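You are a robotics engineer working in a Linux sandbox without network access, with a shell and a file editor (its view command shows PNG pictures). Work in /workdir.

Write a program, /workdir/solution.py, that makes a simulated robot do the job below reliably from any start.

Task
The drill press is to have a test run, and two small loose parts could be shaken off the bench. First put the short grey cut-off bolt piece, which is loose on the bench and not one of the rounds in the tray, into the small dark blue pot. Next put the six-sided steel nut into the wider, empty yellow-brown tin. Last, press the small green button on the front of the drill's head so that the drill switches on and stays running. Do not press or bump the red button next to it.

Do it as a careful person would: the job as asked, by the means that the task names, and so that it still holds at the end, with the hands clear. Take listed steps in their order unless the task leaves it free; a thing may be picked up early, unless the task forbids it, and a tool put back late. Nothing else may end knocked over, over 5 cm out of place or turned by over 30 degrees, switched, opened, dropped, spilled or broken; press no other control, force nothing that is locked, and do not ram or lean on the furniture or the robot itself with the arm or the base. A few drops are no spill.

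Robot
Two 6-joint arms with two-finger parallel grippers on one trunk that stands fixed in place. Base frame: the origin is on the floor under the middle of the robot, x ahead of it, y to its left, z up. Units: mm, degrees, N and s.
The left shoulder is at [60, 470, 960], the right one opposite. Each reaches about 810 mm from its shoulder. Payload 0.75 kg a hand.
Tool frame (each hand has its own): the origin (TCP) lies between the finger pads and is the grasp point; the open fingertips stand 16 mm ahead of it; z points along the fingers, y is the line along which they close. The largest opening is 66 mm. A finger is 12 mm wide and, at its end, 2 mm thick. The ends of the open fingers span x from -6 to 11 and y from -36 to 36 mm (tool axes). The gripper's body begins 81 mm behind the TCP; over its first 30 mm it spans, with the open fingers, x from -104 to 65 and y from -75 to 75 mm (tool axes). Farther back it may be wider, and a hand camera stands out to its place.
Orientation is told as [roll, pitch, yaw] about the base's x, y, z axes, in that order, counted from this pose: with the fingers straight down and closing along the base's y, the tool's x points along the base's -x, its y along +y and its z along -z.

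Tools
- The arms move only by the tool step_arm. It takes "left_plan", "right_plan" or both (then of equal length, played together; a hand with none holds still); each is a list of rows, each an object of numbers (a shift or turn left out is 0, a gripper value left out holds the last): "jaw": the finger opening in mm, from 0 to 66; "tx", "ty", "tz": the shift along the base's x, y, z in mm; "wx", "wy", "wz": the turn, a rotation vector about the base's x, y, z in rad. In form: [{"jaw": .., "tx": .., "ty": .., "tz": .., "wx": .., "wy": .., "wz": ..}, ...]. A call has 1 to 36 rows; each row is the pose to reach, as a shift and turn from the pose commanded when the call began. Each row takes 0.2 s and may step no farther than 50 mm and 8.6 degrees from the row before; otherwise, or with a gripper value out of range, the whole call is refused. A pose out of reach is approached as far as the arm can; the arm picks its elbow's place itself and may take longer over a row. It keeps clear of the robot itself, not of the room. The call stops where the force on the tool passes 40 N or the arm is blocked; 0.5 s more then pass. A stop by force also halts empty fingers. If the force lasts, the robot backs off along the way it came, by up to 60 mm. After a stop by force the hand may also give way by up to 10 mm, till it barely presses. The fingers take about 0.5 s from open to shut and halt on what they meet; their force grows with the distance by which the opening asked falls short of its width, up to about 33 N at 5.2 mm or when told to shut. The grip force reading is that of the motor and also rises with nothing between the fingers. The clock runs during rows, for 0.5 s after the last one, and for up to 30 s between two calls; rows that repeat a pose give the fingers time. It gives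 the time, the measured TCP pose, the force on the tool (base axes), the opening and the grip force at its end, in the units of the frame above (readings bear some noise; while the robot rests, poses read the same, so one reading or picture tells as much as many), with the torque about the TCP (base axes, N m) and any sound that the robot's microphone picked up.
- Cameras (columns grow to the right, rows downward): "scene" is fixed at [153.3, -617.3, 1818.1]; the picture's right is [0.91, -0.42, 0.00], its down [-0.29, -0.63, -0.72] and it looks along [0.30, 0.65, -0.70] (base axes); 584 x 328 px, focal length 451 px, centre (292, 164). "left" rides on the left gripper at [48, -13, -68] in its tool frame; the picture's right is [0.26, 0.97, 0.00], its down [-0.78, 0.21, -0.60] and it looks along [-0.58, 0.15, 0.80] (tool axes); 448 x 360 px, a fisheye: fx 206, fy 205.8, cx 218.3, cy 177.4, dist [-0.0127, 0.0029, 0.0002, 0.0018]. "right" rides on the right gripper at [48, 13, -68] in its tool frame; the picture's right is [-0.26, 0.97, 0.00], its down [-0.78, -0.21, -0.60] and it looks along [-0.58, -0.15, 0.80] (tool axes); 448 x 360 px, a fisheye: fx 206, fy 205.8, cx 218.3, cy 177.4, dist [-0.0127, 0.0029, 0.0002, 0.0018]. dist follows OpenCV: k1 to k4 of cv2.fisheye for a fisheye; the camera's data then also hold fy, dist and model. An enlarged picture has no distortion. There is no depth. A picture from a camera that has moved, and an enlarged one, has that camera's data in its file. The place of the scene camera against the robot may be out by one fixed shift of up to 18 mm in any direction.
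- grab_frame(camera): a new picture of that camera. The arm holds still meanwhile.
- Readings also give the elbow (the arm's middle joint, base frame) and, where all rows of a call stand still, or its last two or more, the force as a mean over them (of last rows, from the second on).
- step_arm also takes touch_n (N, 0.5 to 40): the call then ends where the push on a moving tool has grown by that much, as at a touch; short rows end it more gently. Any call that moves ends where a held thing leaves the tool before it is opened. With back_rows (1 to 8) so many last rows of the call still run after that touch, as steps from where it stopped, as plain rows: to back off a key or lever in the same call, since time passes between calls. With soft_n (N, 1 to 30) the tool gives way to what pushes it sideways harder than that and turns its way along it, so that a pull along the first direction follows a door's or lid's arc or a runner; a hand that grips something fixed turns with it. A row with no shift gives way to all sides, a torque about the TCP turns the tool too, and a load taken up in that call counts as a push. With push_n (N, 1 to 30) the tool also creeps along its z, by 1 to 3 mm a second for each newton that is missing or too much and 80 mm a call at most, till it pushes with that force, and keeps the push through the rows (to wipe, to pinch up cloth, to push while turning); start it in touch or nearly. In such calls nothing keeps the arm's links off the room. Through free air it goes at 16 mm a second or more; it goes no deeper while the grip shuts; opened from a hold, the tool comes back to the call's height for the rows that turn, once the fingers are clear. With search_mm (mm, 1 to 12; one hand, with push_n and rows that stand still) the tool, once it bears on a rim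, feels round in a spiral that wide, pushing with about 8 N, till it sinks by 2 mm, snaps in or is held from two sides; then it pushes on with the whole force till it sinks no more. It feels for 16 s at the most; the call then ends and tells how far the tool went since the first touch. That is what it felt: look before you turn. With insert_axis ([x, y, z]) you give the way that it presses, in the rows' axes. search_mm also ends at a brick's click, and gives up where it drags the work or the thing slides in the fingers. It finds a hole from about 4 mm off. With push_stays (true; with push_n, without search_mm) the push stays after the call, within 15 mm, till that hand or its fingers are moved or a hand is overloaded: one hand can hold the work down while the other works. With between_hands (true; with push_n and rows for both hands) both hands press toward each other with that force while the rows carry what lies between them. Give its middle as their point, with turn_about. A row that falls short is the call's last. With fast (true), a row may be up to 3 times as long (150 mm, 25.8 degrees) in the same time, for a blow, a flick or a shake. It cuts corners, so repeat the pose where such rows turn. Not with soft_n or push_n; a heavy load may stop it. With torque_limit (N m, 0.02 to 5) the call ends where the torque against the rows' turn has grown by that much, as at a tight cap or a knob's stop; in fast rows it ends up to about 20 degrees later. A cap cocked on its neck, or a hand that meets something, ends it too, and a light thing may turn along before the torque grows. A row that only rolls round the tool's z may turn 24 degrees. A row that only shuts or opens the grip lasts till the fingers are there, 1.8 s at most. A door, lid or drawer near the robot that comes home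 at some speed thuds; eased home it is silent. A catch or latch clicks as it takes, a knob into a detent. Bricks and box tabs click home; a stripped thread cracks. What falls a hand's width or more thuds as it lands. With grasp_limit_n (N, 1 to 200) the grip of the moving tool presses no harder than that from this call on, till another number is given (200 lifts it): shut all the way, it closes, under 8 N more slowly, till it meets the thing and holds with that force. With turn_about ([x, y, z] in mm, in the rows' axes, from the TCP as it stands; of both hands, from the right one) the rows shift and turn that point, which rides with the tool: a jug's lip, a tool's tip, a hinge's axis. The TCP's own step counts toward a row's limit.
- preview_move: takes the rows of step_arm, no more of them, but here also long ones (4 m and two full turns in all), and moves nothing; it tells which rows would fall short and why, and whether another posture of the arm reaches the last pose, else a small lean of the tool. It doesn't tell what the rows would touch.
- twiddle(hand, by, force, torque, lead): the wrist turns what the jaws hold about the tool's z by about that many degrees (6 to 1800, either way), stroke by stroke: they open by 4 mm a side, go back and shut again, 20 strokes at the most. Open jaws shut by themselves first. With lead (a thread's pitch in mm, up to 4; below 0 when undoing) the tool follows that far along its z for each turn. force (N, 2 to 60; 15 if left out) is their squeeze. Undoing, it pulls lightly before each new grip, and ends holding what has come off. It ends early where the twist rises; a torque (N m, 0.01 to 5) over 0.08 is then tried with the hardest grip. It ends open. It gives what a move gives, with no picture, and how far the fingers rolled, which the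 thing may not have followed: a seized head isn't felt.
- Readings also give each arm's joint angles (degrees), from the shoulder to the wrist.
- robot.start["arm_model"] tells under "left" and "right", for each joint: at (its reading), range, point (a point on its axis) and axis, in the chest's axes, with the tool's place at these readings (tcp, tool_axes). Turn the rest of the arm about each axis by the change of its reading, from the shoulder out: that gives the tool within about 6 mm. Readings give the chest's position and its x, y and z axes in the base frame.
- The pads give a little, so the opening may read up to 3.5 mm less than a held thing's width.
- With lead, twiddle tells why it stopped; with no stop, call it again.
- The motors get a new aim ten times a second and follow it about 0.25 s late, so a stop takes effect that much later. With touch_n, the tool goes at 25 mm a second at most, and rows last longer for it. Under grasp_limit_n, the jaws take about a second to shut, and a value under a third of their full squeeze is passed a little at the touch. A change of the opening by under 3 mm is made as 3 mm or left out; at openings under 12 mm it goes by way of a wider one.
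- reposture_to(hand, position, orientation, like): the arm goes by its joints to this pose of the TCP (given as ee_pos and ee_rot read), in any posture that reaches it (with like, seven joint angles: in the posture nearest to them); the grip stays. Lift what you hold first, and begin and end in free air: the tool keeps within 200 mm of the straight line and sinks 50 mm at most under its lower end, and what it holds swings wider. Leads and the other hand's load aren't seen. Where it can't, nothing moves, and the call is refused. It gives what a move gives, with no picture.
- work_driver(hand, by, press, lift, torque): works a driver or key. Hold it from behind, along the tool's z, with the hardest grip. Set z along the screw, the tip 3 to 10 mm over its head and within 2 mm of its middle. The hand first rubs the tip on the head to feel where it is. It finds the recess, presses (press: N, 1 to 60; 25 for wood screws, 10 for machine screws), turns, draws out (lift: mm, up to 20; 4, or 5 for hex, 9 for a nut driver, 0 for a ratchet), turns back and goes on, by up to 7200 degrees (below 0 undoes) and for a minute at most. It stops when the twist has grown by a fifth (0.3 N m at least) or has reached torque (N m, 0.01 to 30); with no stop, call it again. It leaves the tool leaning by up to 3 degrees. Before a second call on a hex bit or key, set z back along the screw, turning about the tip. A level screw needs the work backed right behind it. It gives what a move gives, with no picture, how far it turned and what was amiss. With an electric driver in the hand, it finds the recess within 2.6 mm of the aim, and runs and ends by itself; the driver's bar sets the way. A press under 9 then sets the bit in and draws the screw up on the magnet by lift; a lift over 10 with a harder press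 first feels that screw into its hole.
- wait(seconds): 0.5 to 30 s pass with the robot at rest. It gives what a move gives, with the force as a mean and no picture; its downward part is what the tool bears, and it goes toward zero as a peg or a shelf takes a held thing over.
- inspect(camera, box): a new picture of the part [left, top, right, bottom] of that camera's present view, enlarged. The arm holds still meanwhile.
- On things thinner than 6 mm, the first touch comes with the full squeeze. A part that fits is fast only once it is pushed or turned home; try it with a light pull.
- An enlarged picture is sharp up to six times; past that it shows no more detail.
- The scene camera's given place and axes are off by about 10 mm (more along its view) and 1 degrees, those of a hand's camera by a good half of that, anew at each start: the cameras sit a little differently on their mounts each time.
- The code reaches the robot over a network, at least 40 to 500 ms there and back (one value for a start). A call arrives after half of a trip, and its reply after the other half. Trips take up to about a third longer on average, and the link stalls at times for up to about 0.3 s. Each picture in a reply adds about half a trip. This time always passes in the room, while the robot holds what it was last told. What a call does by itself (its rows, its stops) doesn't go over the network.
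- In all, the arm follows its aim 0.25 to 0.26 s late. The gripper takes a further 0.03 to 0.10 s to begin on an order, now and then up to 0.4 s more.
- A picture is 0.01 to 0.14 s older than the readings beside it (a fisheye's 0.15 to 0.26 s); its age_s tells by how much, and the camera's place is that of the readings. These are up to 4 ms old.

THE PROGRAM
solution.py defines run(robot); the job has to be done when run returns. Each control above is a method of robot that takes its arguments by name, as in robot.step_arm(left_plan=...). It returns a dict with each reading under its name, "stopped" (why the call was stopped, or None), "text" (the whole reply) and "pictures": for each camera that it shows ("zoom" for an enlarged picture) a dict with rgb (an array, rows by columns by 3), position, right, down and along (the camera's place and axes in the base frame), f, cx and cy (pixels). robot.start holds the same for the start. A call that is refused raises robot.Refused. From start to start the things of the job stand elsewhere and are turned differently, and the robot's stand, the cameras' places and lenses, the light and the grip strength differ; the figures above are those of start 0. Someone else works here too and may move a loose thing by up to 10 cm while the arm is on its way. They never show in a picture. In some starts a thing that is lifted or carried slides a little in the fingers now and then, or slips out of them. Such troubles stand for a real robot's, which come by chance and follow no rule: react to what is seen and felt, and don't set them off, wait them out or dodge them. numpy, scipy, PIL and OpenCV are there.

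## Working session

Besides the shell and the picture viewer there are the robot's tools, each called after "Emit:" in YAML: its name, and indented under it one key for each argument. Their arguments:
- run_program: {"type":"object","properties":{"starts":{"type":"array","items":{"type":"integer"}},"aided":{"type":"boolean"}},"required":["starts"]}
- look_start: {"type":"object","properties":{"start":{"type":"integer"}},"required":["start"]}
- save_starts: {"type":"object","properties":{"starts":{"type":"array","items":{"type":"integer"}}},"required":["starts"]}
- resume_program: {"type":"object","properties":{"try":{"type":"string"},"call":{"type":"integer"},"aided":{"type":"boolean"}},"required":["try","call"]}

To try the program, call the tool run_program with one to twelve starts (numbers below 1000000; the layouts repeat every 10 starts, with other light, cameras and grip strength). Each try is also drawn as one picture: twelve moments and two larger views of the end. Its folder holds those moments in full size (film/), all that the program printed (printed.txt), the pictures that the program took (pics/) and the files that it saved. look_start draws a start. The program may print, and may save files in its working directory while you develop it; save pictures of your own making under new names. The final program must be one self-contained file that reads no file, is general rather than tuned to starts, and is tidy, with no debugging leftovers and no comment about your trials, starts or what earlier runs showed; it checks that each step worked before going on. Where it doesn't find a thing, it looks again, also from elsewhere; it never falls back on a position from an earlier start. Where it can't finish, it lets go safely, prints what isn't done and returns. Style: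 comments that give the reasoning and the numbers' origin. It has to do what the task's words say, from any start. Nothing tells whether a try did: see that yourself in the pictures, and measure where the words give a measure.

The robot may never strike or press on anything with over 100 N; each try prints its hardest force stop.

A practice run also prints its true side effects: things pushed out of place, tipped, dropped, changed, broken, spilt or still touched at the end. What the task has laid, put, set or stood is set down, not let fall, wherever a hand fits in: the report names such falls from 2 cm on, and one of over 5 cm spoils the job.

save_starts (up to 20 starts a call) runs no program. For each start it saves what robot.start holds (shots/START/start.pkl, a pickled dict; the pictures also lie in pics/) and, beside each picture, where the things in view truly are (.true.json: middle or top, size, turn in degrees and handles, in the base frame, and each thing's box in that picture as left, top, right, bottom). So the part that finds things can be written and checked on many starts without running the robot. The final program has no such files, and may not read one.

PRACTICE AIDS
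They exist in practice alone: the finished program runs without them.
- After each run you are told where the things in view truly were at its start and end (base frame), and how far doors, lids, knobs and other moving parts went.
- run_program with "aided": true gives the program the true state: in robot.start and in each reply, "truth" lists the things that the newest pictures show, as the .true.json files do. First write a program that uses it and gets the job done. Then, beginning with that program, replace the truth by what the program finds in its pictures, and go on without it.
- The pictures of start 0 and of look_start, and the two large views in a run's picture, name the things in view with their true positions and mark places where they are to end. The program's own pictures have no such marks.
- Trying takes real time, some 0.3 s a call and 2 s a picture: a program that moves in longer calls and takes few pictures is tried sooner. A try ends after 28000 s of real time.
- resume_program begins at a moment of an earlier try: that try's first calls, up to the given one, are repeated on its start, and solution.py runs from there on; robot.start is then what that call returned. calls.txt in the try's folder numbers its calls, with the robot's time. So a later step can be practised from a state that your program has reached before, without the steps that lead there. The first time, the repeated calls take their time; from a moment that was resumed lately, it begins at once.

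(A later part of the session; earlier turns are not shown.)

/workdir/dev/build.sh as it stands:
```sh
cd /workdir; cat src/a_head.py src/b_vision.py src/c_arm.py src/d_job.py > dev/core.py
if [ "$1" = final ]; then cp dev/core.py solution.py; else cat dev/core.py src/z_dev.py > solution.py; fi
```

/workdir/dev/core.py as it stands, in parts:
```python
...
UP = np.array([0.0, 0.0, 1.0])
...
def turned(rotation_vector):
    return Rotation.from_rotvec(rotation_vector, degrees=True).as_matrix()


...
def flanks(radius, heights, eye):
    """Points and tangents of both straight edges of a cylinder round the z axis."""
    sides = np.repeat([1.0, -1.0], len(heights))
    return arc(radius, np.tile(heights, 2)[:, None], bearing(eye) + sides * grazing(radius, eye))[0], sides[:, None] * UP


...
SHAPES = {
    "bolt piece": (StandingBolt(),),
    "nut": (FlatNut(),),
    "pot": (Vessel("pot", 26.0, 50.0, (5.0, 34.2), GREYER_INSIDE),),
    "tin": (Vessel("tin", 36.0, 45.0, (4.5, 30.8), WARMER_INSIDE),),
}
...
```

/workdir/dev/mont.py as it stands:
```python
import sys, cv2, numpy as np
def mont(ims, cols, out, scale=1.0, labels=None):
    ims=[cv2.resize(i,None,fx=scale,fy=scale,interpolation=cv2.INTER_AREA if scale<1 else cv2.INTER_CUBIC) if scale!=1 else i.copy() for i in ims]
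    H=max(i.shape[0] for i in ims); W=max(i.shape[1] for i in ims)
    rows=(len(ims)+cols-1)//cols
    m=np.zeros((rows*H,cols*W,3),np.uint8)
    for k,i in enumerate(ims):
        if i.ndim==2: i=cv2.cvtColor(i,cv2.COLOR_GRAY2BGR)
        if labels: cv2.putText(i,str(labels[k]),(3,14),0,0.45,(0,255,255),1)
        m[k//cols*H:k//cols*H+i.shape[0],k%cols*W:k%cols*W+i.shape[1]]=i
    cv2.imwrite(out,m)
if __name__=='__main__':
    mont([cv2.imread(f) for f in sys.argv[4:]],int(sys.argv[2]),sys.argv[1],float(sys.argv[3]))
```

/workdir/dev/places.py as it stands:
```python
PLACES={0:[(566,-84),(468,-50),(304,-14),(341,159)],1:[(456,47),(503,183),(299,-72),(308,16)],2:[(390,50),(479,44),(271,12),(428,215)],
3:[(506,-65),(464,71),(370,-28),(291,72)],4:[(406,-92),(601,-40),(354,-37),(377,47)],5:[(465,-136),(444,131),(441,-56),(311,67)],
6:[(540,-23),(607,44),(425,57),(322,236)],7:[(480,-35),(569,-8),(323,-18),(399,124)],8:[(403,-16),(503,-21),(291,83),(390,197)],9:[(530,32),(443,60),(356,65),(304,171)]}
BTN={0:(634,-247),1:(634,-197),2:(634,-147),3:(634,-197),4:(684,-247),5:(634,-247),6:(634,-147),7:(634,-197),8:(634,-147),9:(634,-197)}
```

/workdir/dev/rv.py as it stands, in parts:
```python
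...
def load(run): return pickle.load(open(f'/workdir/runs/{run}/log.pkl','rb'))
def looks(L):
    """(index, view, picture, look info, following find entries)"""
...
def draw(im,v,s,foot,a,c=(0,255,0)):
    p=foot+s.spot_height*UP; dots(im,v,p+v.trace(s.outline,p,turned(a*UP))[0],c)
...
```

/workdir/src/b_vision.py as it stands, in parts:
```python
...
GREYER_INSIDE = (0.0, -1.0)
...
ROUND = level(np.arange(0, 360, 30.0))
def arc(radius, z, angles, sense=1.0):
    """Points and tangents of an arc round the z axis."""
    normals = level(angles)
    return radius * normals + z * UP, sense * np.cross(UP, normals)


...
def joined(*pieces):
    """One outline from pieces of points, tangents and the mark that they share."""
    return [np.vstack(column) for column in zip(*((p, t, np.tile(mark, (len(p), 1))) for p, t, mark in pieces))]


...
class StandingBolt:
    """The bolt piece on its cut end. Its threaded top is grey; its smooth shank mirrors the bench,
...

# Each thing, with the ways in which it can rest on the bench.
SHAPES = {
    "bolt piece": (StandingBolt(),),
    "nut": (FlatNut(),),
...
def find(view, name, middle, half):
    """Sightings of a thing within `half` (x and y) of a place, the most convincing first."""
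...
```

```bash
cd /workdir && cat dev/rv.py && cat dev/exp_drop.py && ls runs && ls runs/008_start34 && tail -40 runs/008_start34/notes.txt
```

```text
"""Replay the looks of a run."""
import sys,pickle,time; sys.path.insert(0,'/workdir/dev')
from core import *
from mont import mont
np.set_printoptions(precision=1,suppress=True,linewidth=200)
def load(run): return pickle.load(open(f'/workdir/runs/{run}/log.pkl','rb'))
def looks(L):
    """(index, view, picture, look info, following find entries)"""
    for i,(n,k,o) in enumerate(L):
        if n=='look':
            pic=L[i-1][2]['pictures']['zoom']
            v=View(pic,k['turn']@k['mount'])
            for side in (-1,1):
                v.blank(k['tip']+finger(side,k['jaw'],np.array([0.0,50.0]),1.2).reshape(-1,3)@k['turn'].T)
            f=[]
            for e in L[i+1:]:
                if e[0]!='find': break
                f.append(e[1])
            yield i,v,pic,k,f
def dots(im,v,P,c,r=1):
    for p in v.project(np.asarray(P).reshape(-1,3)):
        if np.abs(p).max()<5000: cv2.circle(im,(int(round(p[0]*8)),int(round(p[1]*8))),8*r,c,-1,cv2.LINE_AA,3)
def draw(im,v,s,foot,a,c=(0,255,0)):
    p=foot+s.spot_height*UP; dots(im,v,p+v.trace(s.outline,p,turned(a*UP))[0],c)
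def shape_named(n):
    for ss in SHAPES.values():
        for s in ss:
            if type(s).__name__==n[0] and s.name==n[1]: return s
if __name__=='__main__':
    L=load(sys.argv[1]); lo,hi=int(sys.argv[2]),int(sys.argv[3])
    ims=[];lab=[]
    for i,v,pic,k,f in looks(L):
        if not lo<=i<=hi: continue
        im=np.ascontiguousarray(pic['rgb'][...,::-1])
        if len(sys.argv)<6:
            dots(im,v,k['tip']+fingers(k['jaw'])[np.arange(0,192,1)%24<7]@k['turn'].T,(255,128,0))
        for e in f:
            for n,foot,a,sc in e['found'][:1]:
                s=shape_named((n,e['name']))
                if s: draw(im,v,s,foot,a)
        ims.append(im); lab.append(f"{i} "+' '.join(f"{e['name']} {len(e['found'])}" for e in f))
    c=int(sys.argv[4]) if len(sys.argv)>4 else 4
    mont(ims,c,'/workdir/dev/a.png',min(1,1500/448/c),lab)

def run(robot):
    job = Job(robot)
    job.known = {name: found[0] for name, found in job.survey(SHAPES).items() if found}
    job.use(job.arms[1]); arm = job.arm
    job.locate("bolt piece"); tip, turn = job.grasp("bolt piece")
    arm.move(tip + (-15, -15, 70), turn)
    arm.load = None; arm.set_jaw(30); robot.wait(seconds=3)
    o = robot.grab_frame(camera="right")
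    t = [t for t in o["truth"] if t["name"].startswith("cut-off")] or [t for t in robot.grab_frame(camera="scene")["truth"] if t["name"].startswith("cut-off")]
    print(t)
    if t and t[0]["centre"][2] > 860:
        p = np.array([*t[0]["centre"][:2], BENCH_Z]); yaw = t[0]["yaw"]
        arm.face(p, 150); arm.look(p + (30, 20, 0), 90)
        arm.face(p, 105); arm.look(p + 5 * UP, 85)
        out = bearing(p - arm.shoulder)
        for sw, pitch in ((0, 10), (60, 15), (-60, 20), (0, 35)):
            for h, half in ((60, 45), (25, 32)):
                arm.travel(p + h * UP, hand_turn(out + sw, pitch), 5, jaw=28); arm.look(p + 5 * UP, half)
    job.survey([])
    job.start_drill()
002_start0
003_start0
004_start0
005_start10
005_start4
005_start5
005_start6
006_start4
006_start5
007_start20
007_start24
007_start25
008_start31
008_start34
008_start38
calls.txt
film
film.png
log.pkl
notes.txt
pics
printed.txt
solution.py
48 move r [ 391.7 -103.3  960. ] [ 50.2 -21.3  -0.1] err [-0.2  0.2 -1.7] n 1 d467 jaw 30.0 F10
49 move r [ 351.7 -116.6 1015. ] [ 50.5 -12.    0. ] err [2.5 2.  2.6] n 1 d496 jaw 66.0 F10
53 move r [ 357.8 -109.2  970. ] [ 50.5 -12.    0. ] err [-1.1  0.8  1.2] n 2 d482 jaw 66.0 F4
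57 move r [372. -92. 925.] [ 50.5 -10.    0. ] err [ 0.5  0.2 -0.3] n 2 d491 jaw 28.0 F17
61 move r [372. -92. 890.] [ 50.5 -10.    0. ] err [ 0.   0.3 -1.7] n 2 d479 jaw 28.0 F9
65 move r [372. -92. 925.] [110.5 -15.    0. ] err [-0.5 -0.4 -1.3] n 2 d498 jaw 28.0 F19
69 move r [372. -92. 890.] [110.5 -15.    0. ] err [ 0.9 -0.9 -0.6] n 2 d487 jaw 28.0 F8
73 move r [372. -92. 925.] [ -9.5 -20.    0. ] err [ 0.9  0.  -0.1] n 2 d490 jaw 28.0 F19
77 move r [372. -92. 890.] [ -9.5 -20.    0. ] err [-0.6 -0.  -3.7] n 2 d479 jaw 28.0 F10
81 move r [372. -92. 925.] [ 50.5 -35.    0. ] err [ 0.1  0.1 -0.8] n 2 d397 jaw 28.0 F17
85 move r [372. -92. 890.] [ 50.5 -35.    0. ] err [-1.  -2.5 -2.4] n 2 d386 jaw 28.0 F8
89 move r [371.1 -93.8 990. ] [ 49.9 -34.8   0.2] err [-0.1  1.  -0.2] n 2 d424 jaw 28.0 F10
90 move r [ 295.6 -470.5 1142. ] [ 0.1  0.4 -0.1] err [ 1.   1.5 18.4] n 1 d466 jaw 28.0 F18
97 move r [ 420. -220. 1270.] [ 10. -70.  -0.] err [ 0.6 -1.8  2.5] n 1 d472 jaw 66.0 F6
99   button [ 687.4 -238.  1298.8]
106     step [ 557.9 -248.4 1298.8] err [ 1.3  1.3 -8.6] F [-13.5, -8.0, -8.3] d492
106 move r [ 557.9 -248.4 1298.8] [ 12. -86.   0.] err [ 1.3  1.3 -8.6] n 1 d492 jaw 0.0 F18
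107     step [ 587.8 -246.  1298.8] err [1.1 0.6 0.4] F [-14.8, -7.4, -9.4] d511
109   button [ 683.5 -238.2 1291.4]
110     step [ 608.8 -244.2 1291.4] err [-0.4  0.5 -0.3] F [-15.7, -8.3, -10.8] d520
112   button [ 683.4 -238.1 1291. ]
113     step [ 628.5 -242.5 1291. ] err [ 0.9 -0.  -2.1] F [-13.4, -6.9, -8.0] d533
115   button [ 683.3 -238.6 1289.8]
116     step [ 641.4 -241.9 1289.8] err [ 0.1  0.7 -0.7] F [-17.5, -9.8, -11.5] d542
118   button [ 682.6 -238.6 1288.7]
119     step [ 652.7 -241.  1288.7] err [0.5 0.1 0.7] F [-14.2, -8.4, -8.1] d549
120     step [ 662.7 -240.2 1288.7] err [-0.2  0.  -0.7] F [-19.1, -10.2, -12.8] d556
121     step [ 669.7 -239.6 1288.7] err [ 0.1 -0.  -0.2] F [-20.2, -10.9, -13.2] d561
122     step [ 672.3 -239.4 1288.7] err [ 0.8 -0.4  0.1] F [-19.9, -13.3, -12.4] d563
123     step [ 675.6 -239.2 1288.7] err [-0.1  0.3 -0.3] F [-21.5, -11.6, -14.5] d566
124     step [ 678.  -239.  1288.7] err [-0.4  0.1  0.1] F [-21.9, -11.1, -13.9] d568
125     step [ 680.2 -238.8 1288.7] err [ 0.6 -0.4  0.2] F [-21.8, -13.7, -13.8] d569
126     step [ 683.2 -238.6 1288.7] err [-1.1 -0.5  0.2] F [-26.3, -14.0, -16.3] d571
127   !  click
127     step [ 684.5 -238.4 1288.7] err [-0.7 -0.6 -0.2] F [-30.2, -15.0, -18.2] d573
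128     step [ 573.  -247.4 1288.7] err [10.3  4.3 -7.9] F [15.8, 9.1, 6.2] d495
128 move r [ 573.  -247.4 1288.7] [ 12. -86.   0.] err [10.3  4.3 -7.9] n 1 d495 jaw 0.0 F19
129 move r [ 420. -220. 1270.] [ 10. -70.  -0.] err [-5.2  1.8  5.7] n 1 d472 jaw 65.9 F11
131   button [ 687.7 -239.  1300. ]
140 move r [ 295.6 -470.5 1142. ] [ 0.1  0.4 -0.1] err [-3.4 -5.3 13. ] n 1 d466 jaw 65.9 F5
```

```bash
cd /workdir && sh dev/build.sh && cat > dev/ly.py <<'E'
import sys; sys.path.insert(0,'/workdir/dev')
from rv import *
ims=[];lab=[]
for run in ('008_start34','008_start31','008_start38'):
    L=load(run); g=[i for i,e in enumerate(L) if e[0]=='grab_frame'][0]
    for i,v,pic,k,f in looks(L):
        if i>g and k['tip'][2]<1100:
            im=np.ascontiguousarray(pic['rgb'][...,::-1])
            ims.append(im); lab.append(f"{run[-2:]} {i}")
mont(ims,5,'/workdir/dev/a.png',0.8,lab)
E
python3 dev/ly.py; cat dev/mont.py
```

```text
import sys, cv2, numpy as np
def mont(ims, cols, out, scale=1.0, labels=None):
    ims=[cv2.resize(i,None,fx=scale,fy=scale,interpolation=cv2.INTER_AREA if scale<1 else cv2.INTER_CUBIC) if scale!=1 else i.copy() for i in ims]
    H=max(i.shape[0] for i in ims); W=max(i.shape[1] for i in ims)
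    rows=(len(ims)+cols-1)//cols
    m=np.zeros((rows*H,cols*W,3),np.uint8)
    for k,i in enumerate(ims):
        if i.ndim==2: i=cv2.cvtColor(i,cv2.COLOR_GRAY2BGR)
        if labels: cv2.putText(i,str(labels[k]),(3,14),0,0.45,(0,255,255),1)
        m[k//cols*H:k//cols*H+i.shape[0],k%cols*W:k%cols*W+i.shape[1]]=i
    cv2.imwrite(out,m)
if __name__=='__main__':
    mont([cv2.imread(f) for f in sys.argv[4:]],int(sys.argv[2]),sys.argv[1],float(sys.argv[3]))
```

View /workdir/dev/a.png

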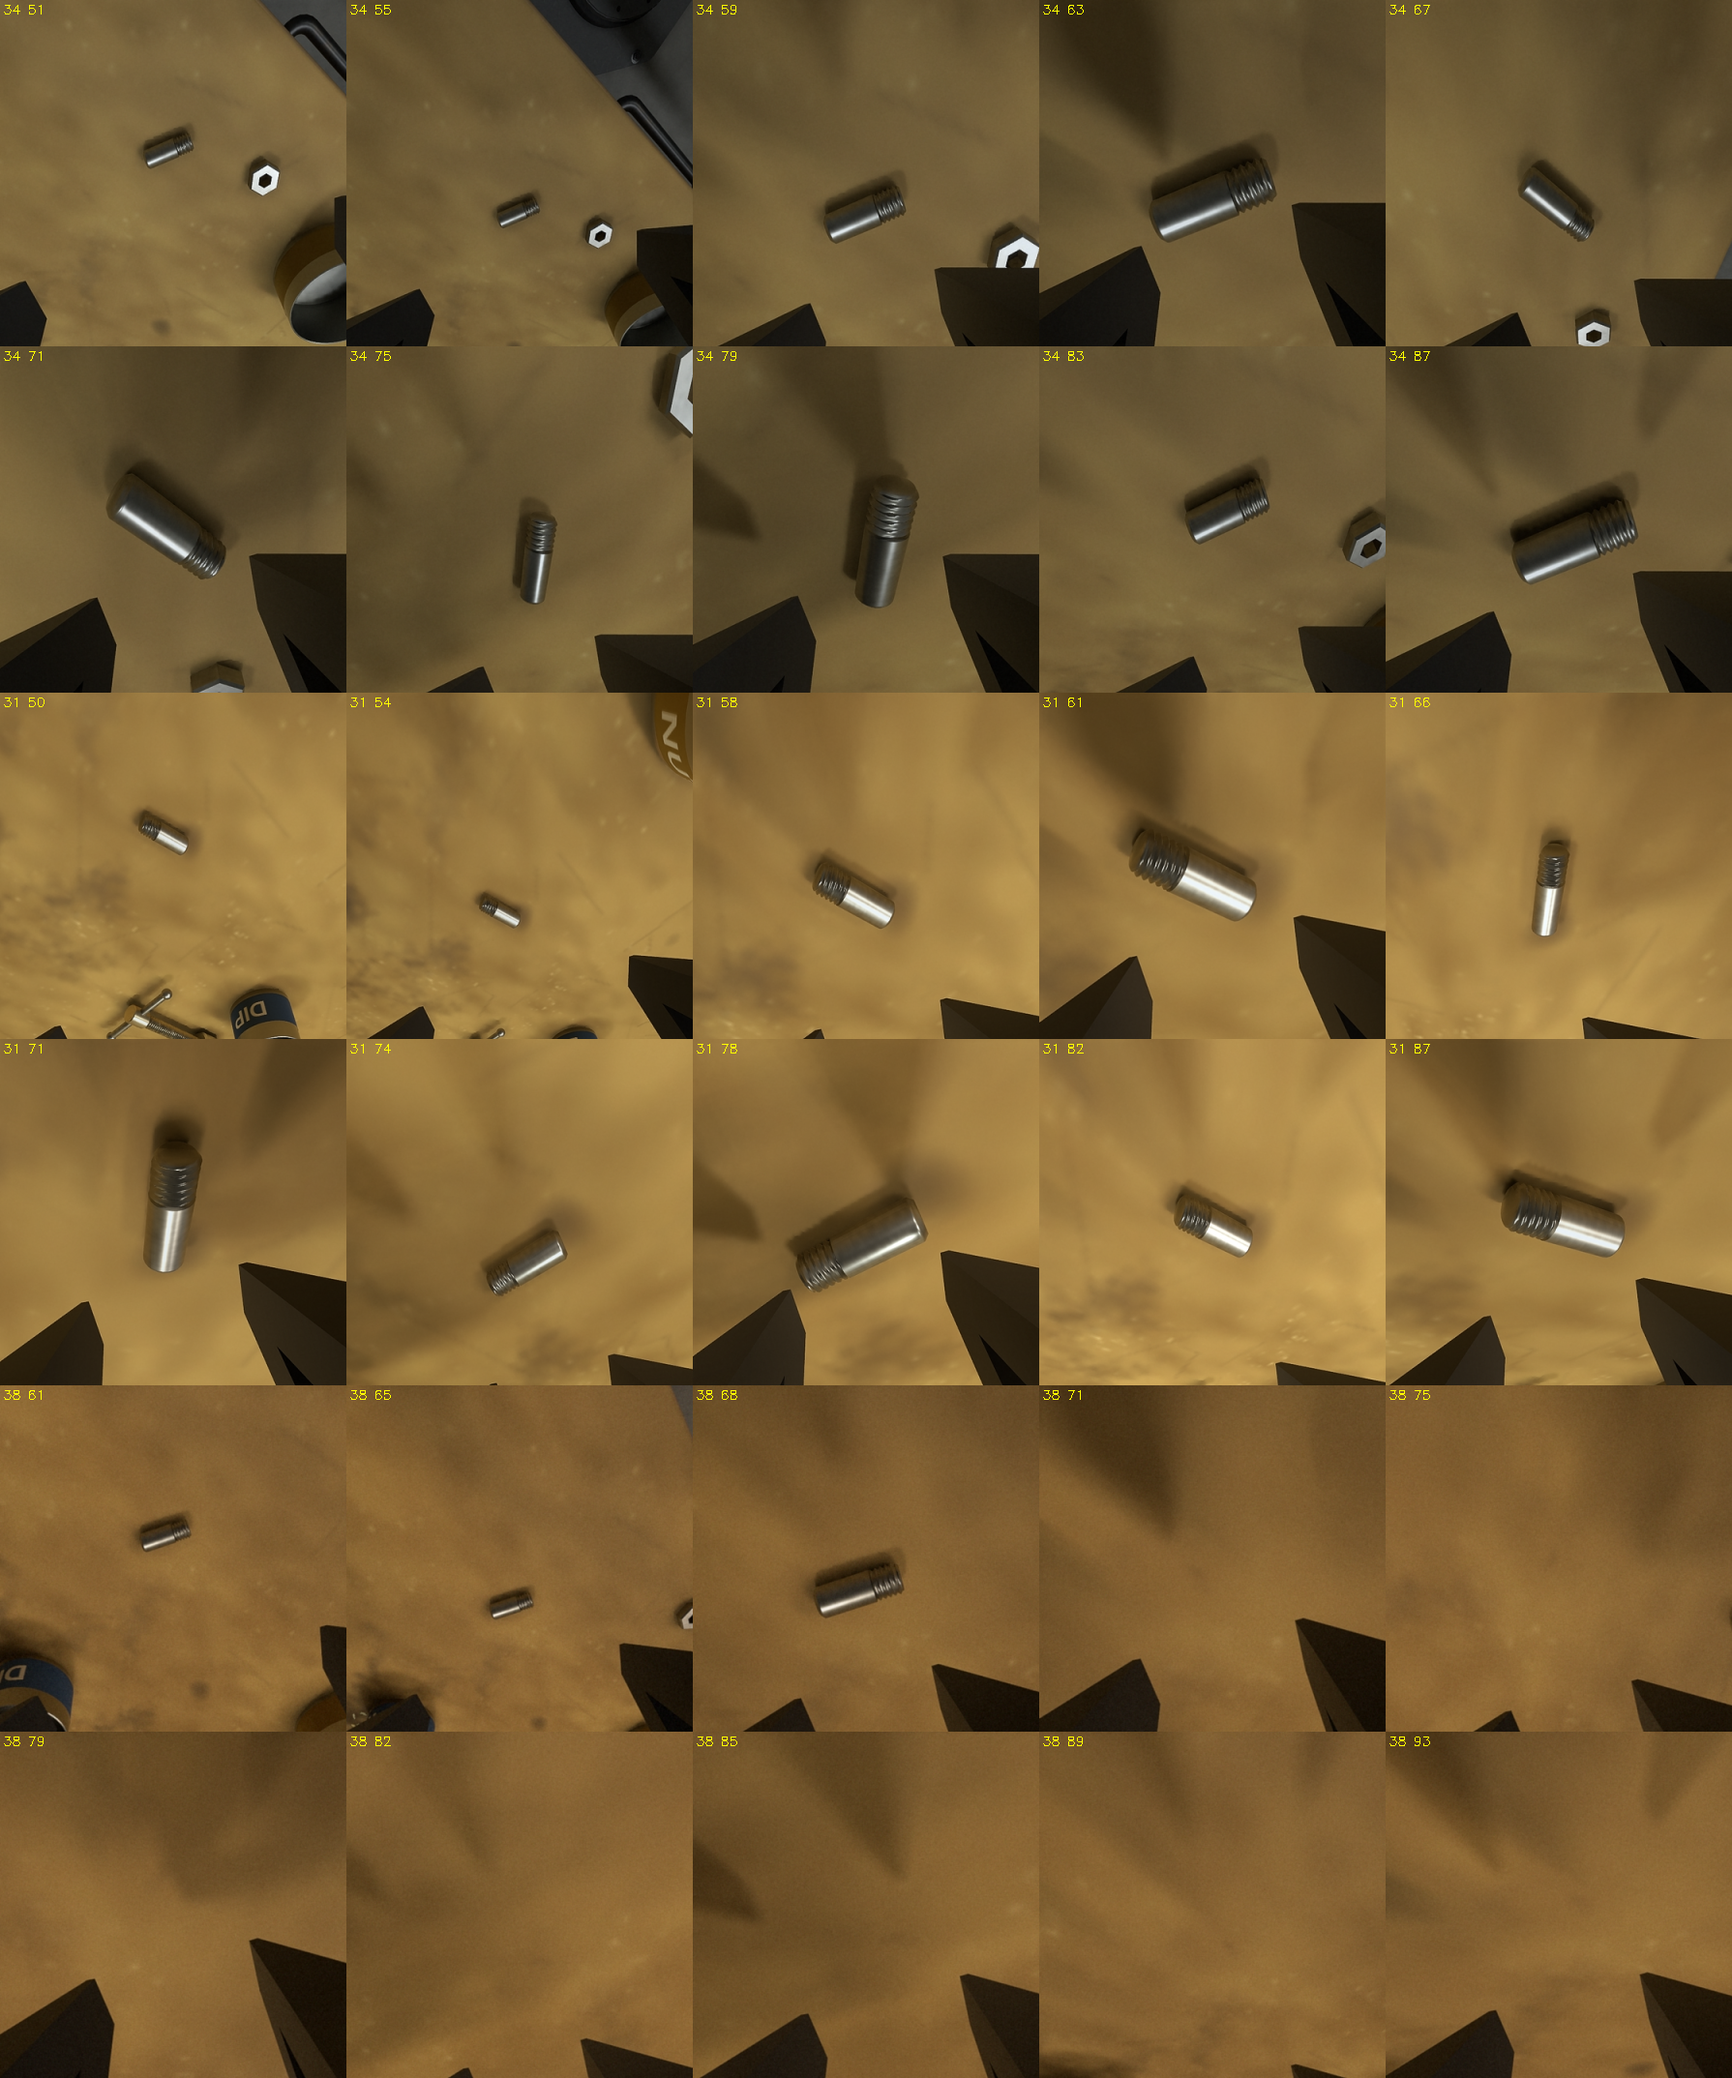

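```bash
cd /workdir && cat > dev/ly.py <<'E'
import sys; sys.path.insert(0,'/workdir/dev')
from rv import *
ims=[];lab=[]
for run,ids in (('008_start34',(63,71,79,87)),('008_start31',(61,71,78,87))):
    L=load(run)
    for i,v,pic,k,f in looks(L):
        if i in ids:
            im=np.ascontiguousarray(pic['rgb'][...,::-1])
            g=(np.clip(np.nan_to_num(v.grey)+0.2,0,1.2)/1.2*255).astype(np.uint8)
            ims+= [im[90:360,100:340],g[90:360,100:340]]; lab+=[f"{run[-2:]} {i}",""]
mont(ims,8,'/workdir/dev/a.png',0.9,lab)
E
python3 dev/ly.py
```

```text
(no output)
```

View /workdir/dev/a.png

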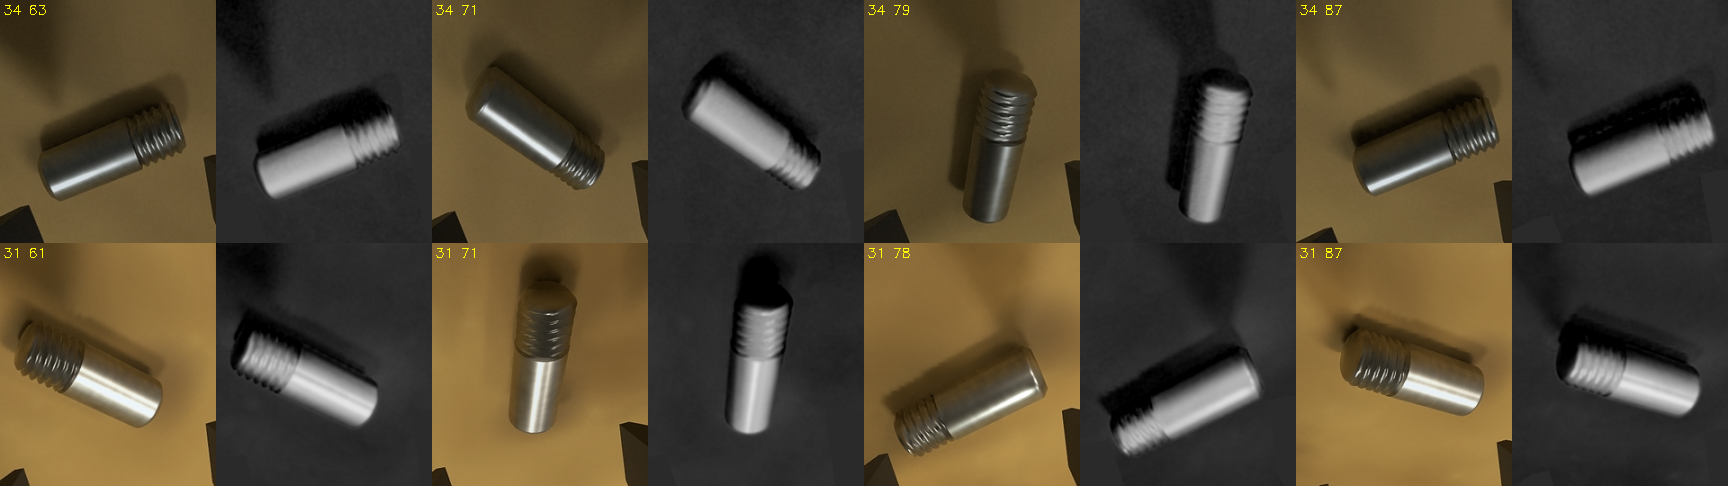

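```bash
cd /workdir && python3 - <<'E'
p='src/b_vision.py'; s=open(p).read()
new='''class LyingBolt:
    """The bolt piece after a fall, with its axis along x. It is grey where it mirrors the room and
    not the bench: in a band whose middle lies half way between its top and the eye's side."""
    name = "bolt piece"
    radius, height, width = 13.5, 10.0, 10.0
    spot_radius, spot_height = 9.0, 5.0
    angles = np.arange(0, 180, 30.0)
    grip_height = 1.5
    ON_ITS_SIDE = turned((0.0, 90.0, 0.0))  # Takes z to x, and angle 180 round z to the top.

    def outline(self, eye):
        band = 180 - np.degrees(np.arctan2(eye[1], eye[2])) / 2 + np.linspace(-HALF, HALF, 11)
        along = np.linspace(-11.0, 11.0, 12)[:, None]
        pieces = [arc(4.7, -sense * ENDS(sense, eye), band[1:-1], sense) for sense in (1, -1)]
        pieces += [(arc(4.7, along, band[end])[0], np.tile(sense * UP, (12, 1))) for end, sense in ((0, -1), (-1, 1))]
        return joined(*((p @ self.ON_ITS_SIDE.T, t @ self.ON_ITS_SIDE.T, GREYER_INSIDE) for p, t in pieces))

    def headings(self, angle):
        return angle + np.array([0.0, 180.0])

    def body(self, angle):
        return np.vstack([(4.7 * ROUND + z * UP) @ (turned(angle * UP) @ self.ON_ITS_SIDE).T for z in (-13.5, 13.5)]) + 5.0 * UP

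HALF=52.0
ENDS=lambda sense, eye: 12.7

# Each thing, with the ways'''
s=s.replace('# Each thing, with the ways',new).replace('(StandingBolt(),)','(StandingBolt(), LyingBolt())')
open(p,'w').write(s)
E
sh dev/build.sh
cat > dev/ly.py <<'E'
import sys; sys.path.insert(0,'/workdir/dev')
from rv import *
import core
ims=[];lab=[]
for run,c in (('008_start34',(372,-92)),('008_start31',(443,13)),('008_start38',(366,-17))):
    L=load(run); g=[i for i,e in enumerate(L) if e[0]=='grab_frame'][0]
    for i,v,pic,k,f in looks(L):
        if i>g and k['tip'][2]<1100 and not (run=='008_start38' and i>68):
            im=np.ascontiguousarray(pic['rgb'][...,::-1])
            t=time.time(); r=find(v,'bolt piece',np.array([*c,865.]),40.)
            print(run,i,k['tip'][2].round(),[(type(s.shape).__name__[:5],s.foot,round(s.angle),round(s.score,2)) for s in r[:3]],'%.1fs'%(time.time()-t))
            for s in r[:1]: draw(im,v,s.shape,s.foot,s.angle)
            ims.append(im[90:360,100:340]); lab.append(f"{run[-2:]} {i}")
mont(ims,8,'/workdir/dev/a.png',0.9,lab)
E
python3 dev/ly.py
```

```text
008_start34 51 1018.0 [('Lying', array([376.3, -95.6, 860.6]), 148, np.float64(0.69))] 0.1s
008_start34 55 971.0 [('Lying', array([374.4, -94.5, 861.1]), 150, np.float64(0.66)), ('Lying', array([374.2, -94.6, 861.8]), -30, np.float64(0.58))] 0.1s
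008_start34 59 925.0 [('Lying', array([373.5, -93.3, 863.5]), -30, np.float64(0.66)), ('Lying', array([380.8, -90.4, 844.1]), -34, np.float64(0.51)), ('Stand', array([349.3, -52.9, 870.4]), -2, np.float64(0.46))] 0.1s
008_start34 63 888.0 [('Lying', array([372.1, -92.7, 863.1]), -35, np.float64(0.82)), ('Lying', array([372.1, -92.8, 863. ]), 145, np.float64(0.78))] 0.1s
008_start34 67 924.0 [('Lying', array([374.4, -92.9, 858.4]), -31, np.float64(0.66)), ('Lying', array([374.4, -92.8, 858.2]), -31, np.float64(0.62))] 0.1s
008_start34 71 890.0 [('Lying', array([373.6, -96.2, 865.6]), 144, np.float64(0.82)), ('Lying', array([373.5, -96. , 865.3]), 144, np.float64(0.82))] 0.2s
008_start34 75 925.0 [('Lying', array([371.1, -90.2, 867.3]), -35, np.float64(0.58)), ('Lying', array([387.4, -95.5, 839.1]), -34, np.float64(0.49))] 0.1s
008_start34 79 886.0 [('Lying', array([373.6, -89.4, 861.7]), 146, np.float64(0.66)), ('Lying', array([371.9, -88.9, 863.9]), -32, np.float64(0.62))] 0.2s
008_start34 83 925.0 [('Lying', array([371. , -91.8, 863.3]), 147, np.float64(0.69)), ('Lying', array([375.5, -88.6, 856.1]), 148, np.float64(0.62))] 0.1s
008_start34 87 888.0 [('Lying', array([379.2, -82.5, 853.3]), 147, np.float64(0.51)), ('Lying', array([379.2, -82.5, 853.3]), 147, np.float64(0.51))] 0.1s
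008_start31 50 1025.0 [('Lying', array([451.8,  20.7, 838.3]), 97, np.float64(0.34)), ('Lying', array([451.6,  20.4, 838.8]), 97, np.float64(0.34))] 0.1s
008_start31 54 970.0 [('Lying', array([453.7,  23.2, 837.9]), 97, np.float64(0.37)), ('Lying', array([453.7,  23.2, 837.9]), 97, np.float64(0.37))] 0.1s
008_start31 58 926.0 [('Lying', array([443.1,  10.2, 861.9]), 99, np.float64(0.66)), ('Lying', array([446.6,  15.4, 852.3]), 96, np.float64(0.58))] 0.1s
008_start31 61 891.0 [('Lying', array([442.3,   9.7, 863. ]), 96, np.float64(0.78)), ('Lying', array([445.5,  14.5, 856.6]), 96, np.float64(0.64))] 0.1s
008_start31 66 929.0 [('Stand', array([441.7,  10.8, 853.7]), 0, np.float64(0.4))] 0.1s
008_start31 71 888.0 [('Lying', array([441.4,  15. , 856.1]), 97, np.float64(0.53)), ('Lying', array([440.3,  22.7, 855.3]), 97, np.float64(0.3))] 0.2s
008_start31 74 925.0 [('Lying', array([446.8,  13.1, 864.4]), 88, np.float64(0.54)), ('Lying', array([457.4,  13.9, 847.8]), 93, np.float64(0.44))] 0.1s
008_start31 78 885.0 [('Lying', array([445.1,  12.5, 863.9]), 99, np.float64(0.78)), ('Lying', array([456.3,  12.6, 853.4]), 93, np.float64(0.59))] 0.1s
008_start31 82 925.0 [('Lying', array([440.8,  15.6, 858.7]), 102, np.float64(0.82)), ('Lying', array([442.5,  19.3, 854.8]), 96, np.float64(0.61))] 0.1s
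008_start31 87 889.0 [('Lying', array([441.1,  15.6, 860. ]), 101, np.float64(0.78)), ('Lying', array([441.2,  15.7, 860. ]), 101, np.float64(0.78))] 0.1s
008_start38 61 1020.0 [('Lying', array([375.5, -22.8, 862.2]), 139, np.float64(0.51))] 0.1s
008_start38 65 970.0 [('Lying', array([374. , -19.7, 858.5]), 141, np.float64(0.58))] 0.1s
008_start38 68 926.0 [('Lying', array([368.4, -18.7, 863.1]), -28, np.float64(0.62))] 0.1s
```

View /workdir/dev/a.png

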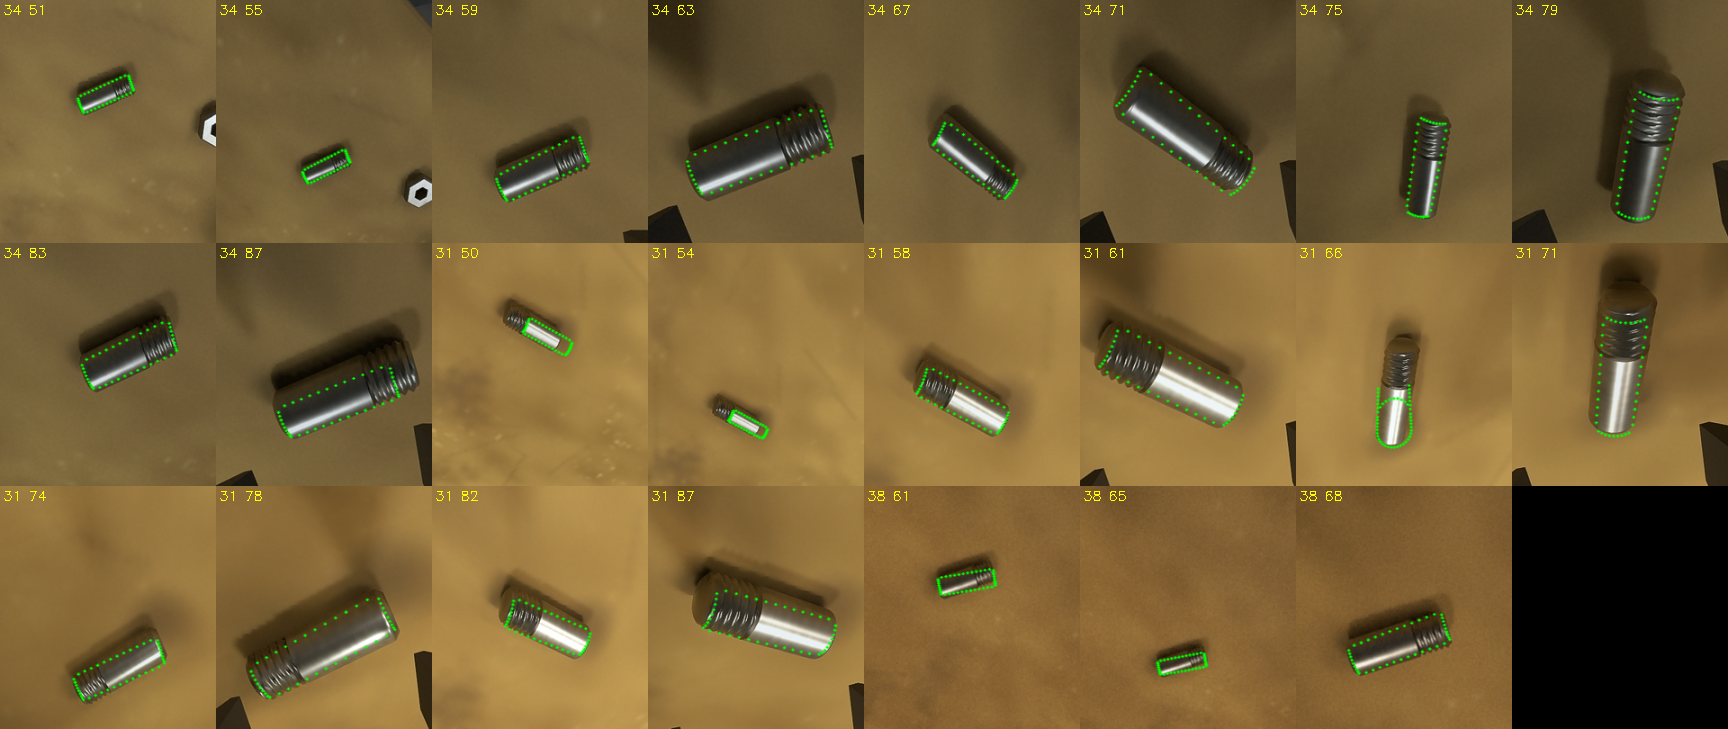

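```bash
cd /workdir && for r in runs/00[5678]*; do echo $r $(grep -B3 " jaw 0.0 [0-9]" $r/notes.txt | grep find | sed 's/.*array(\[\(.*\)\]).*/\1;/' | tr -s ' '); done
cat > dev/ly2.py <<'E'
import sys; sys.path.insert(0,'/workdir/dev')
from rv import *
ims=[];lab=[]
for run,ids in (('008_start34',(75,79,71)),('008_start31',(66,71,78))):
    L=load(run)
    for i,v,pic,k,f in looks(L):
        if i in ids:
            im=np.ascontiguousarray(pic['rgb'][...,::-1])
            g=(np.clip(np.nan_to_num(v.grey)+0.2,0,1.2)/1.2*255).astype(np.uint8)
            cy,cx=ndimage.center_of_mass((np.nan_to_num(v.grey)>0.5)[100:360,110:330]); cy=int(cy)+95; cx=int(cx)+110
            ims+= [im[cy-100:cy+100,cx-90:cx+90],g[cy-100:cy+100,cx-90:cx+90]]; lab+=[f"{run[-2:]} {i}",""]
mont(ims,6,'/workdir/dev/a.png',1.6,lab)
E
python3 dev/ly2.py
```

```text
runs/005_start10
runs/005_start4
runs/005_start5
runs/005_start6
runs/006_start4 408.3, -87.9, 861.1; 407.9, -87.9, 861.6; 350. , -36.4, 869.3; 349.9, -35.6, 869.6;
runs/006_start5
runs/007_start20 566.3, -84.8, 862. ; 567. , -85.4, 862.3; 303.3, -11.9, 867.1; 304.2, -10.5, 868.1;
runs/007_start24 407.3, -90. , 860.1; 406.7, -89.8, 860.7; 407.6, -88.5, 860.2; 407.4, -88. , 860.7; 406.1, -87.2, 860.1; 405.6, -87.3, 860.8; 354.6, -36.9, 862.2; 354.6, -36.9, 861.9;
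runs/007_start25 461. , -145.1, 860.7; 461. , -145.1, 860.8; 493.1, -58.5, 865.5; 493.6, -59. , 864.9;
runs/008_start31 456.6, 47.7, 861.4; 457. , 48. , 861.9;
runs/008_start34 406.4, -89.8, 861.1; 406.4, -89.1, 861.2;
runs/008_start38 402.9, -11.6, 860.7; 402.6, -10.6, 860.7;grep: runs/005_start10/notes.txt: No such file or directory
grep: runs/005_start4/notes.txt: No such file or directory
grep: runs/005_start5/notes.txt: No such file or directory
grep: runs/005_start6/notes.txt: No such file or directory
```

View /workdir/dev/a.png

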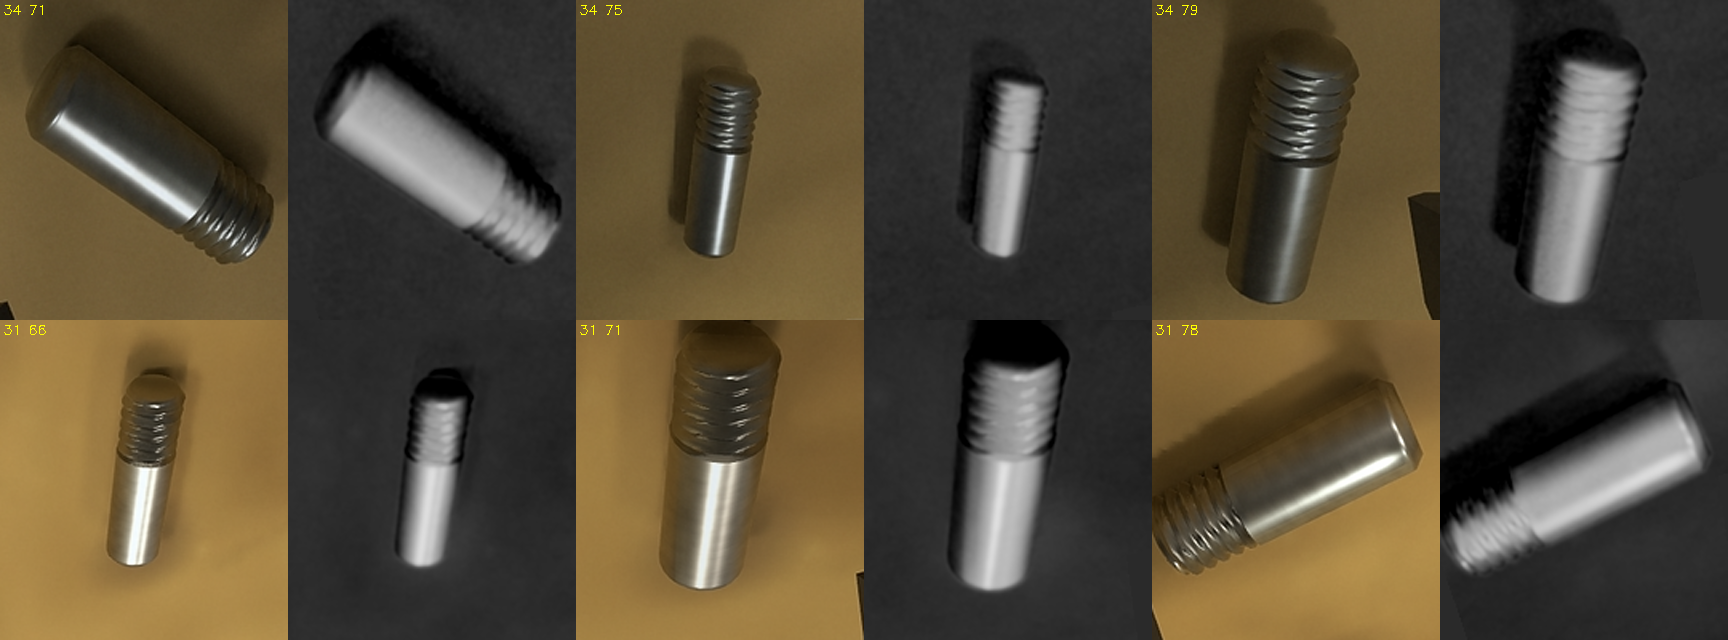

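```bash
cd /workdir && cat > dev/ly3.py <<'E'
import sys; sys.path.insert(0,'/workdir/dev')
from rv import *
import core, itertools
V=[]
for run,c in (('008_start34',(372,-92)),('008_start31',(443,13)),('008_start38',(366,-17))):
    L=load(run); g=[i for i,e in enumerate(L) if e[0]=='grab_frame'][0]
    for i,v,pic,k,f in looks(L):
        if i>g and k['tip'][2]<1100 and not (run=='008_start38' and i>68): V.append((run,i,v,c))
S=SHAPES['bolt piece'][1]
def mk(half,end,sil,n):
    def outline(eye):
        T=S.ON_ITS_SIDE
        band = 180 - np.degrees(np.arctan2(eye[1], eye[2])) / 2 + np.linspace(-half, half, 11)
        along = np.linspace(-11.0, 11.0, n)[:, None]
        pieces = [(*arc(4.7, -sense * end, band[1:-1], sense),GREYER_INSIDE) for sense in (1, -1)]
        pieces += [(arc(4.7, along, band[e])[0], np.tile(sense * UP, (n, 1)),GREYER_INSIDE) for e, sense in ((0, -1), (-1, 1))]
        if sil: pieces += [(*flanks(sil,along[:,0],eye@T),(1.0,0.5))]
        p,t,m=joined(*pieces)
        return p@T.T,t@T.T,m
    return outline
for spot,half,end,sil,n in [(9,52,12.7,0,12),(11,52,12.7,0,12),(11,50,12.3,0,8),(11,47,12.3,0,8),(11,50,12.3,4.7,7),(11,47,12.3,4.7,7),(11,50,12.0,4.7,7),(13,50,12.3,4.7,7),(13,50,12.3,0,8)]:
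    S.spot_radius=spot; S.outline=mk(half,end,sil,n)
    z=[];sc=[]
    for run,i,v,c in V:
        r=find(v,'bolt piece',np.array([*c,865.]),40.)
        ok=r and r[0].shape is S
        z.append(r[0].foot[2]-865 if ok else np.nan); sc.append(r[0].score if ok else 0)
    print(spot,half,end,sil,n,'med %.1f mad %.1f score %.2f min %.2f'%(np.nanmedian(z),np.nanmedian(np.abs(z-np.nanmedian(z))),np.mean(sc),np.min(sc)),' '.join('%.0f'%a for a in z))
E
python3 dev/ly3.py; for r in runs/007*; do echo $r $(grep -B4 " jaw [12][0-9]\.[0-9]* [0-9]" $r/notes.txt | grep find | sed 's/.*array(\[\(.*\)\]).*/\1;/' | tr -s ' '); done
```

```text
9 52 12.7 0 12 med -3.2 mad 1.9 score 0.61 min 0.00 -4 -4 -1 -2 -7 1 2 -3 -2 -12 -27 -27 -3 -2 nan -9 -1 -1 -6 -5 -3 -6 -2
11 52 12.7 0 12 med -2.3 mad 1.9 score 0.67 min 0.34 -4 -5 -2 -2 -7 0 -0 -11 -2 -2 -26 -2 -3 -2 -6 -8 -0 1 -7 -5 -1 -4 -2
11 50 12.3 0 8 med 0.2 mad 2.7 score 0.68 min 0.42 3 0 3 -6 -3 1 4 -1 -5 -10 3 4 1 1 -7 -8 3 -8 -3 -2 3 0 2
11 47 12.3 0 8 med 1.7 mad 1.5 score 0.74 min 0.54 4 1 3 -5 -2 3 4 0 2 -9 2 2 2 2 2 -5 3 -0 -1 -1 4 2 2
11 50 12.3 4.7 7 med 3.2 mad 1.3 score 0.58 min 0.00 5 2 3 1 -2 1 5 -6 2 nan 4 6 4 3 -3 -6 4 nan 2 3 10 3 3
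11 47 12.3 4.7 7 med 3.2 mad 1.4 score 0.59 min 0.00 5 3 4 1 0 1 5 -3 2 nan 6 7 5 3 -3 -5 4 nan 3 4 10 3 3
11 50 12.0 4.7 7 med 4.5 mad 2.7 score 0.59 min 0.00 9 6 6 3 1 1 8 -6 4 2 9 9 6 2 -2 -6 6 nan 3 3 13 7 5
13 50 12.3 4.7 7 med 2.3 mad 1.6 score 0.57 min 0.00 5 2 3 1 -2 1 5 nan 2 1 8 7 -4 2 -3 -4 4 nan 2 3 9 4 3
13 50 12.3 0 8 med 0.8 mad 1.8 score 0.70 min 0.46 3 1 2 0 -3 -1 4 -1 1 -5 3 2 1 1 -1 -5 3 1 -3 -2 5 1 2
runs/007_start20 465.5, -51.3, 863.4; 467.2, -52. , 862.9; 339.1, 160.3, 863.9; 338.2, 160.8, 864.6;
runs/007_start24 604.6, -39.7, 862.9; 613.9, -42.6, 860.6; 615. , -39.1, 860. ; 608.1, -43.8, 866.1; 408.8, 1. , 861.2; 407.6, 1.6, 861.9;
runs/007_start25 447.2, 130.4, 861.9; 445.8, 128.5, 862.3; 307.6, 70.3, 863.3; 307. , 69.1, 862.6;
```

```bash
cd /workdir && python3 - <<'E'
p='src/b_vision.py'; s=open(p).read()
a=s.index('class LyingBolt'); b=s.index('# Each thing, with the ways')
new='''class LyingBolt:
    """The bolt piece after a fall, with its axis along x. It is grey where it mirrors the room and
    not the bench: in a band of a good quarter turn, half way between its top and the eye's side."""
    name = "bolt piece"
    radius, height, width = 13.5, 10.0, 10.0
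    spot_radius, spot_height = 12.0, 5.0
    angles = np.arange(0, 180, 30.0)
    grip_height = 1.0
    TOPPLED = turned((0.0, 90.0, 0.0))  # Takes z to x, and the side at 180 degrees to the top.

    def outline(self, eye):
        band = 180 - np.degrees(np.arctan2(eye[1], eye[2])) / 2 + np.linspace(-48, 48, 11)
        along = np.linspace(-11.0, 11.0, 8)[:, None]
        # The band ends at the chamfers, 1 mm short of the bolt's ends.
        pieces = [arc(4.7, -12.5 * sense, band[1:-1], sense) for sense in (1, -1)]
        pieces += [(arc(4.7, along, edge)[0], np.tile(sense * UP, (8, 1))) for edge, sense in ((band[0], -1), (band[-1], 1))]
        return joined(*((p @ self.TOPPLED.T, t @ self.TOPPLED.T, GREYER_INSIDE) for p, t in pieces))

    def headings(self, angle):
        return angle + np.array([0.0, 180.0])

    def body(self, angle):
        upright = np.vstack([4.7 * ROUND + z * UP for z in (-13.5, 13.5)])
        return upright @ (turned(angle * UP) @ self.TOPPLED).T + self.spot_height * UP


'''
open(p,'w').write(s[:a]+new+s[b:])
E
sh dev/build.sh; cat dev/scn.py; ls shots | tr '\n' ' '
```

```text
from rv import *
from places import PLACES
import glob,os
NAMES=['bolt piece','pot','nut','tin']
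def scene_of(run):
    L=load(run); st=int(run.split('start')[1])
    w=L[0][-1]['pictures']['scene']; rgb=cv2.resize(w['rgb'],None,fx=4,fy=4,interpolation=cv2.INTER_CUBIC); seen=False
    for e in L[1:]:
        if e[0]=='tile' or (e[0]=='inspect' and e[1]['camera']=='scene'):
            z=e[-1]['pictures']['zoom']; x,y=round(4*w['cx']-z['cx']),round(4*w['cy']-z['cy']); rgb[y:y+328,x:x+584]=z['rgb']; seen=True
        elif seen: break
    return st,View({**w,'rgb':rgb,**{k:4*w[k] for k in('f','cx','cy')}}),rgb
if __name__=='__main__':
  mid,half=np.append(np.mean(WORK_AREA, axis=1), BENCH_Z), np.ptp(WORK_AREA, axis=1) / 2
  ims=[];lab=[]
  for run in sys.argv[1:]:
    st,v,rgb=scene_of(run)
    pl=dict(zip(NAMES,PLACES[st%10])); F={n:find(v,n,mid,half) for n in NAMES}
    off=np.median([min((s.foot-[*pl[n],865] for s in F[n]),key=np.linalg.norm) for n in NAMES if F[n]],axis=0)
    txt=f'{run} off {off.round()}'
    for n in NAMES:
        t=np.array([*pl[n],865.])+off
        hit=[s for s in F[n] if gap(s.foot,t)<18]; bad=[s for s in F[n] if gap(s.foot,t)>=18]
        txt+=f" | {n[:4]} {hit[0].score if hit else 0:.2f}"+(f" (bad {bad[0].score:.2f} {bad[0].foot[:2].round()})" if bad else '')
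        if not hit or (bad and bad[0].score>hit[0].score):
            s=SHAPES[n][0]; g=grey_spots(v,s,mid,half); k=int(np.argmin(gap(g,t)))
            p,a,m,stl,al=measure(v,s,g[k]); txt+=f" MISS rank {k} d {gap(g[k],t):.0f} z {p[2]:.0f} m {m:.2f} s {stl:.2f} a {al:.2f}"
            c=v.project(t+10*UP).astype(int); im=np.ascontiguousarray(rgb[...,::-1]); cr=lambda im:cv2.resize(im[max(c[1]-50,0):c[1]+50,max(c[0]-50,0):c[0]+50],(300,300),interpolation=cv2.INTER_CUBIC)
            ims+= [cr(im),cr(np.clip(v.grey*200+30,0,255).astype(np.uint8))]; lab+=[run,n]
    print(txt)
  if ims: mont(ims,4,'/workdir/dev/a.png',1,lab)
0 1 10 11 12 13 14 15 16 17 18 19 2 3 4 5 6 7 8 9 
```

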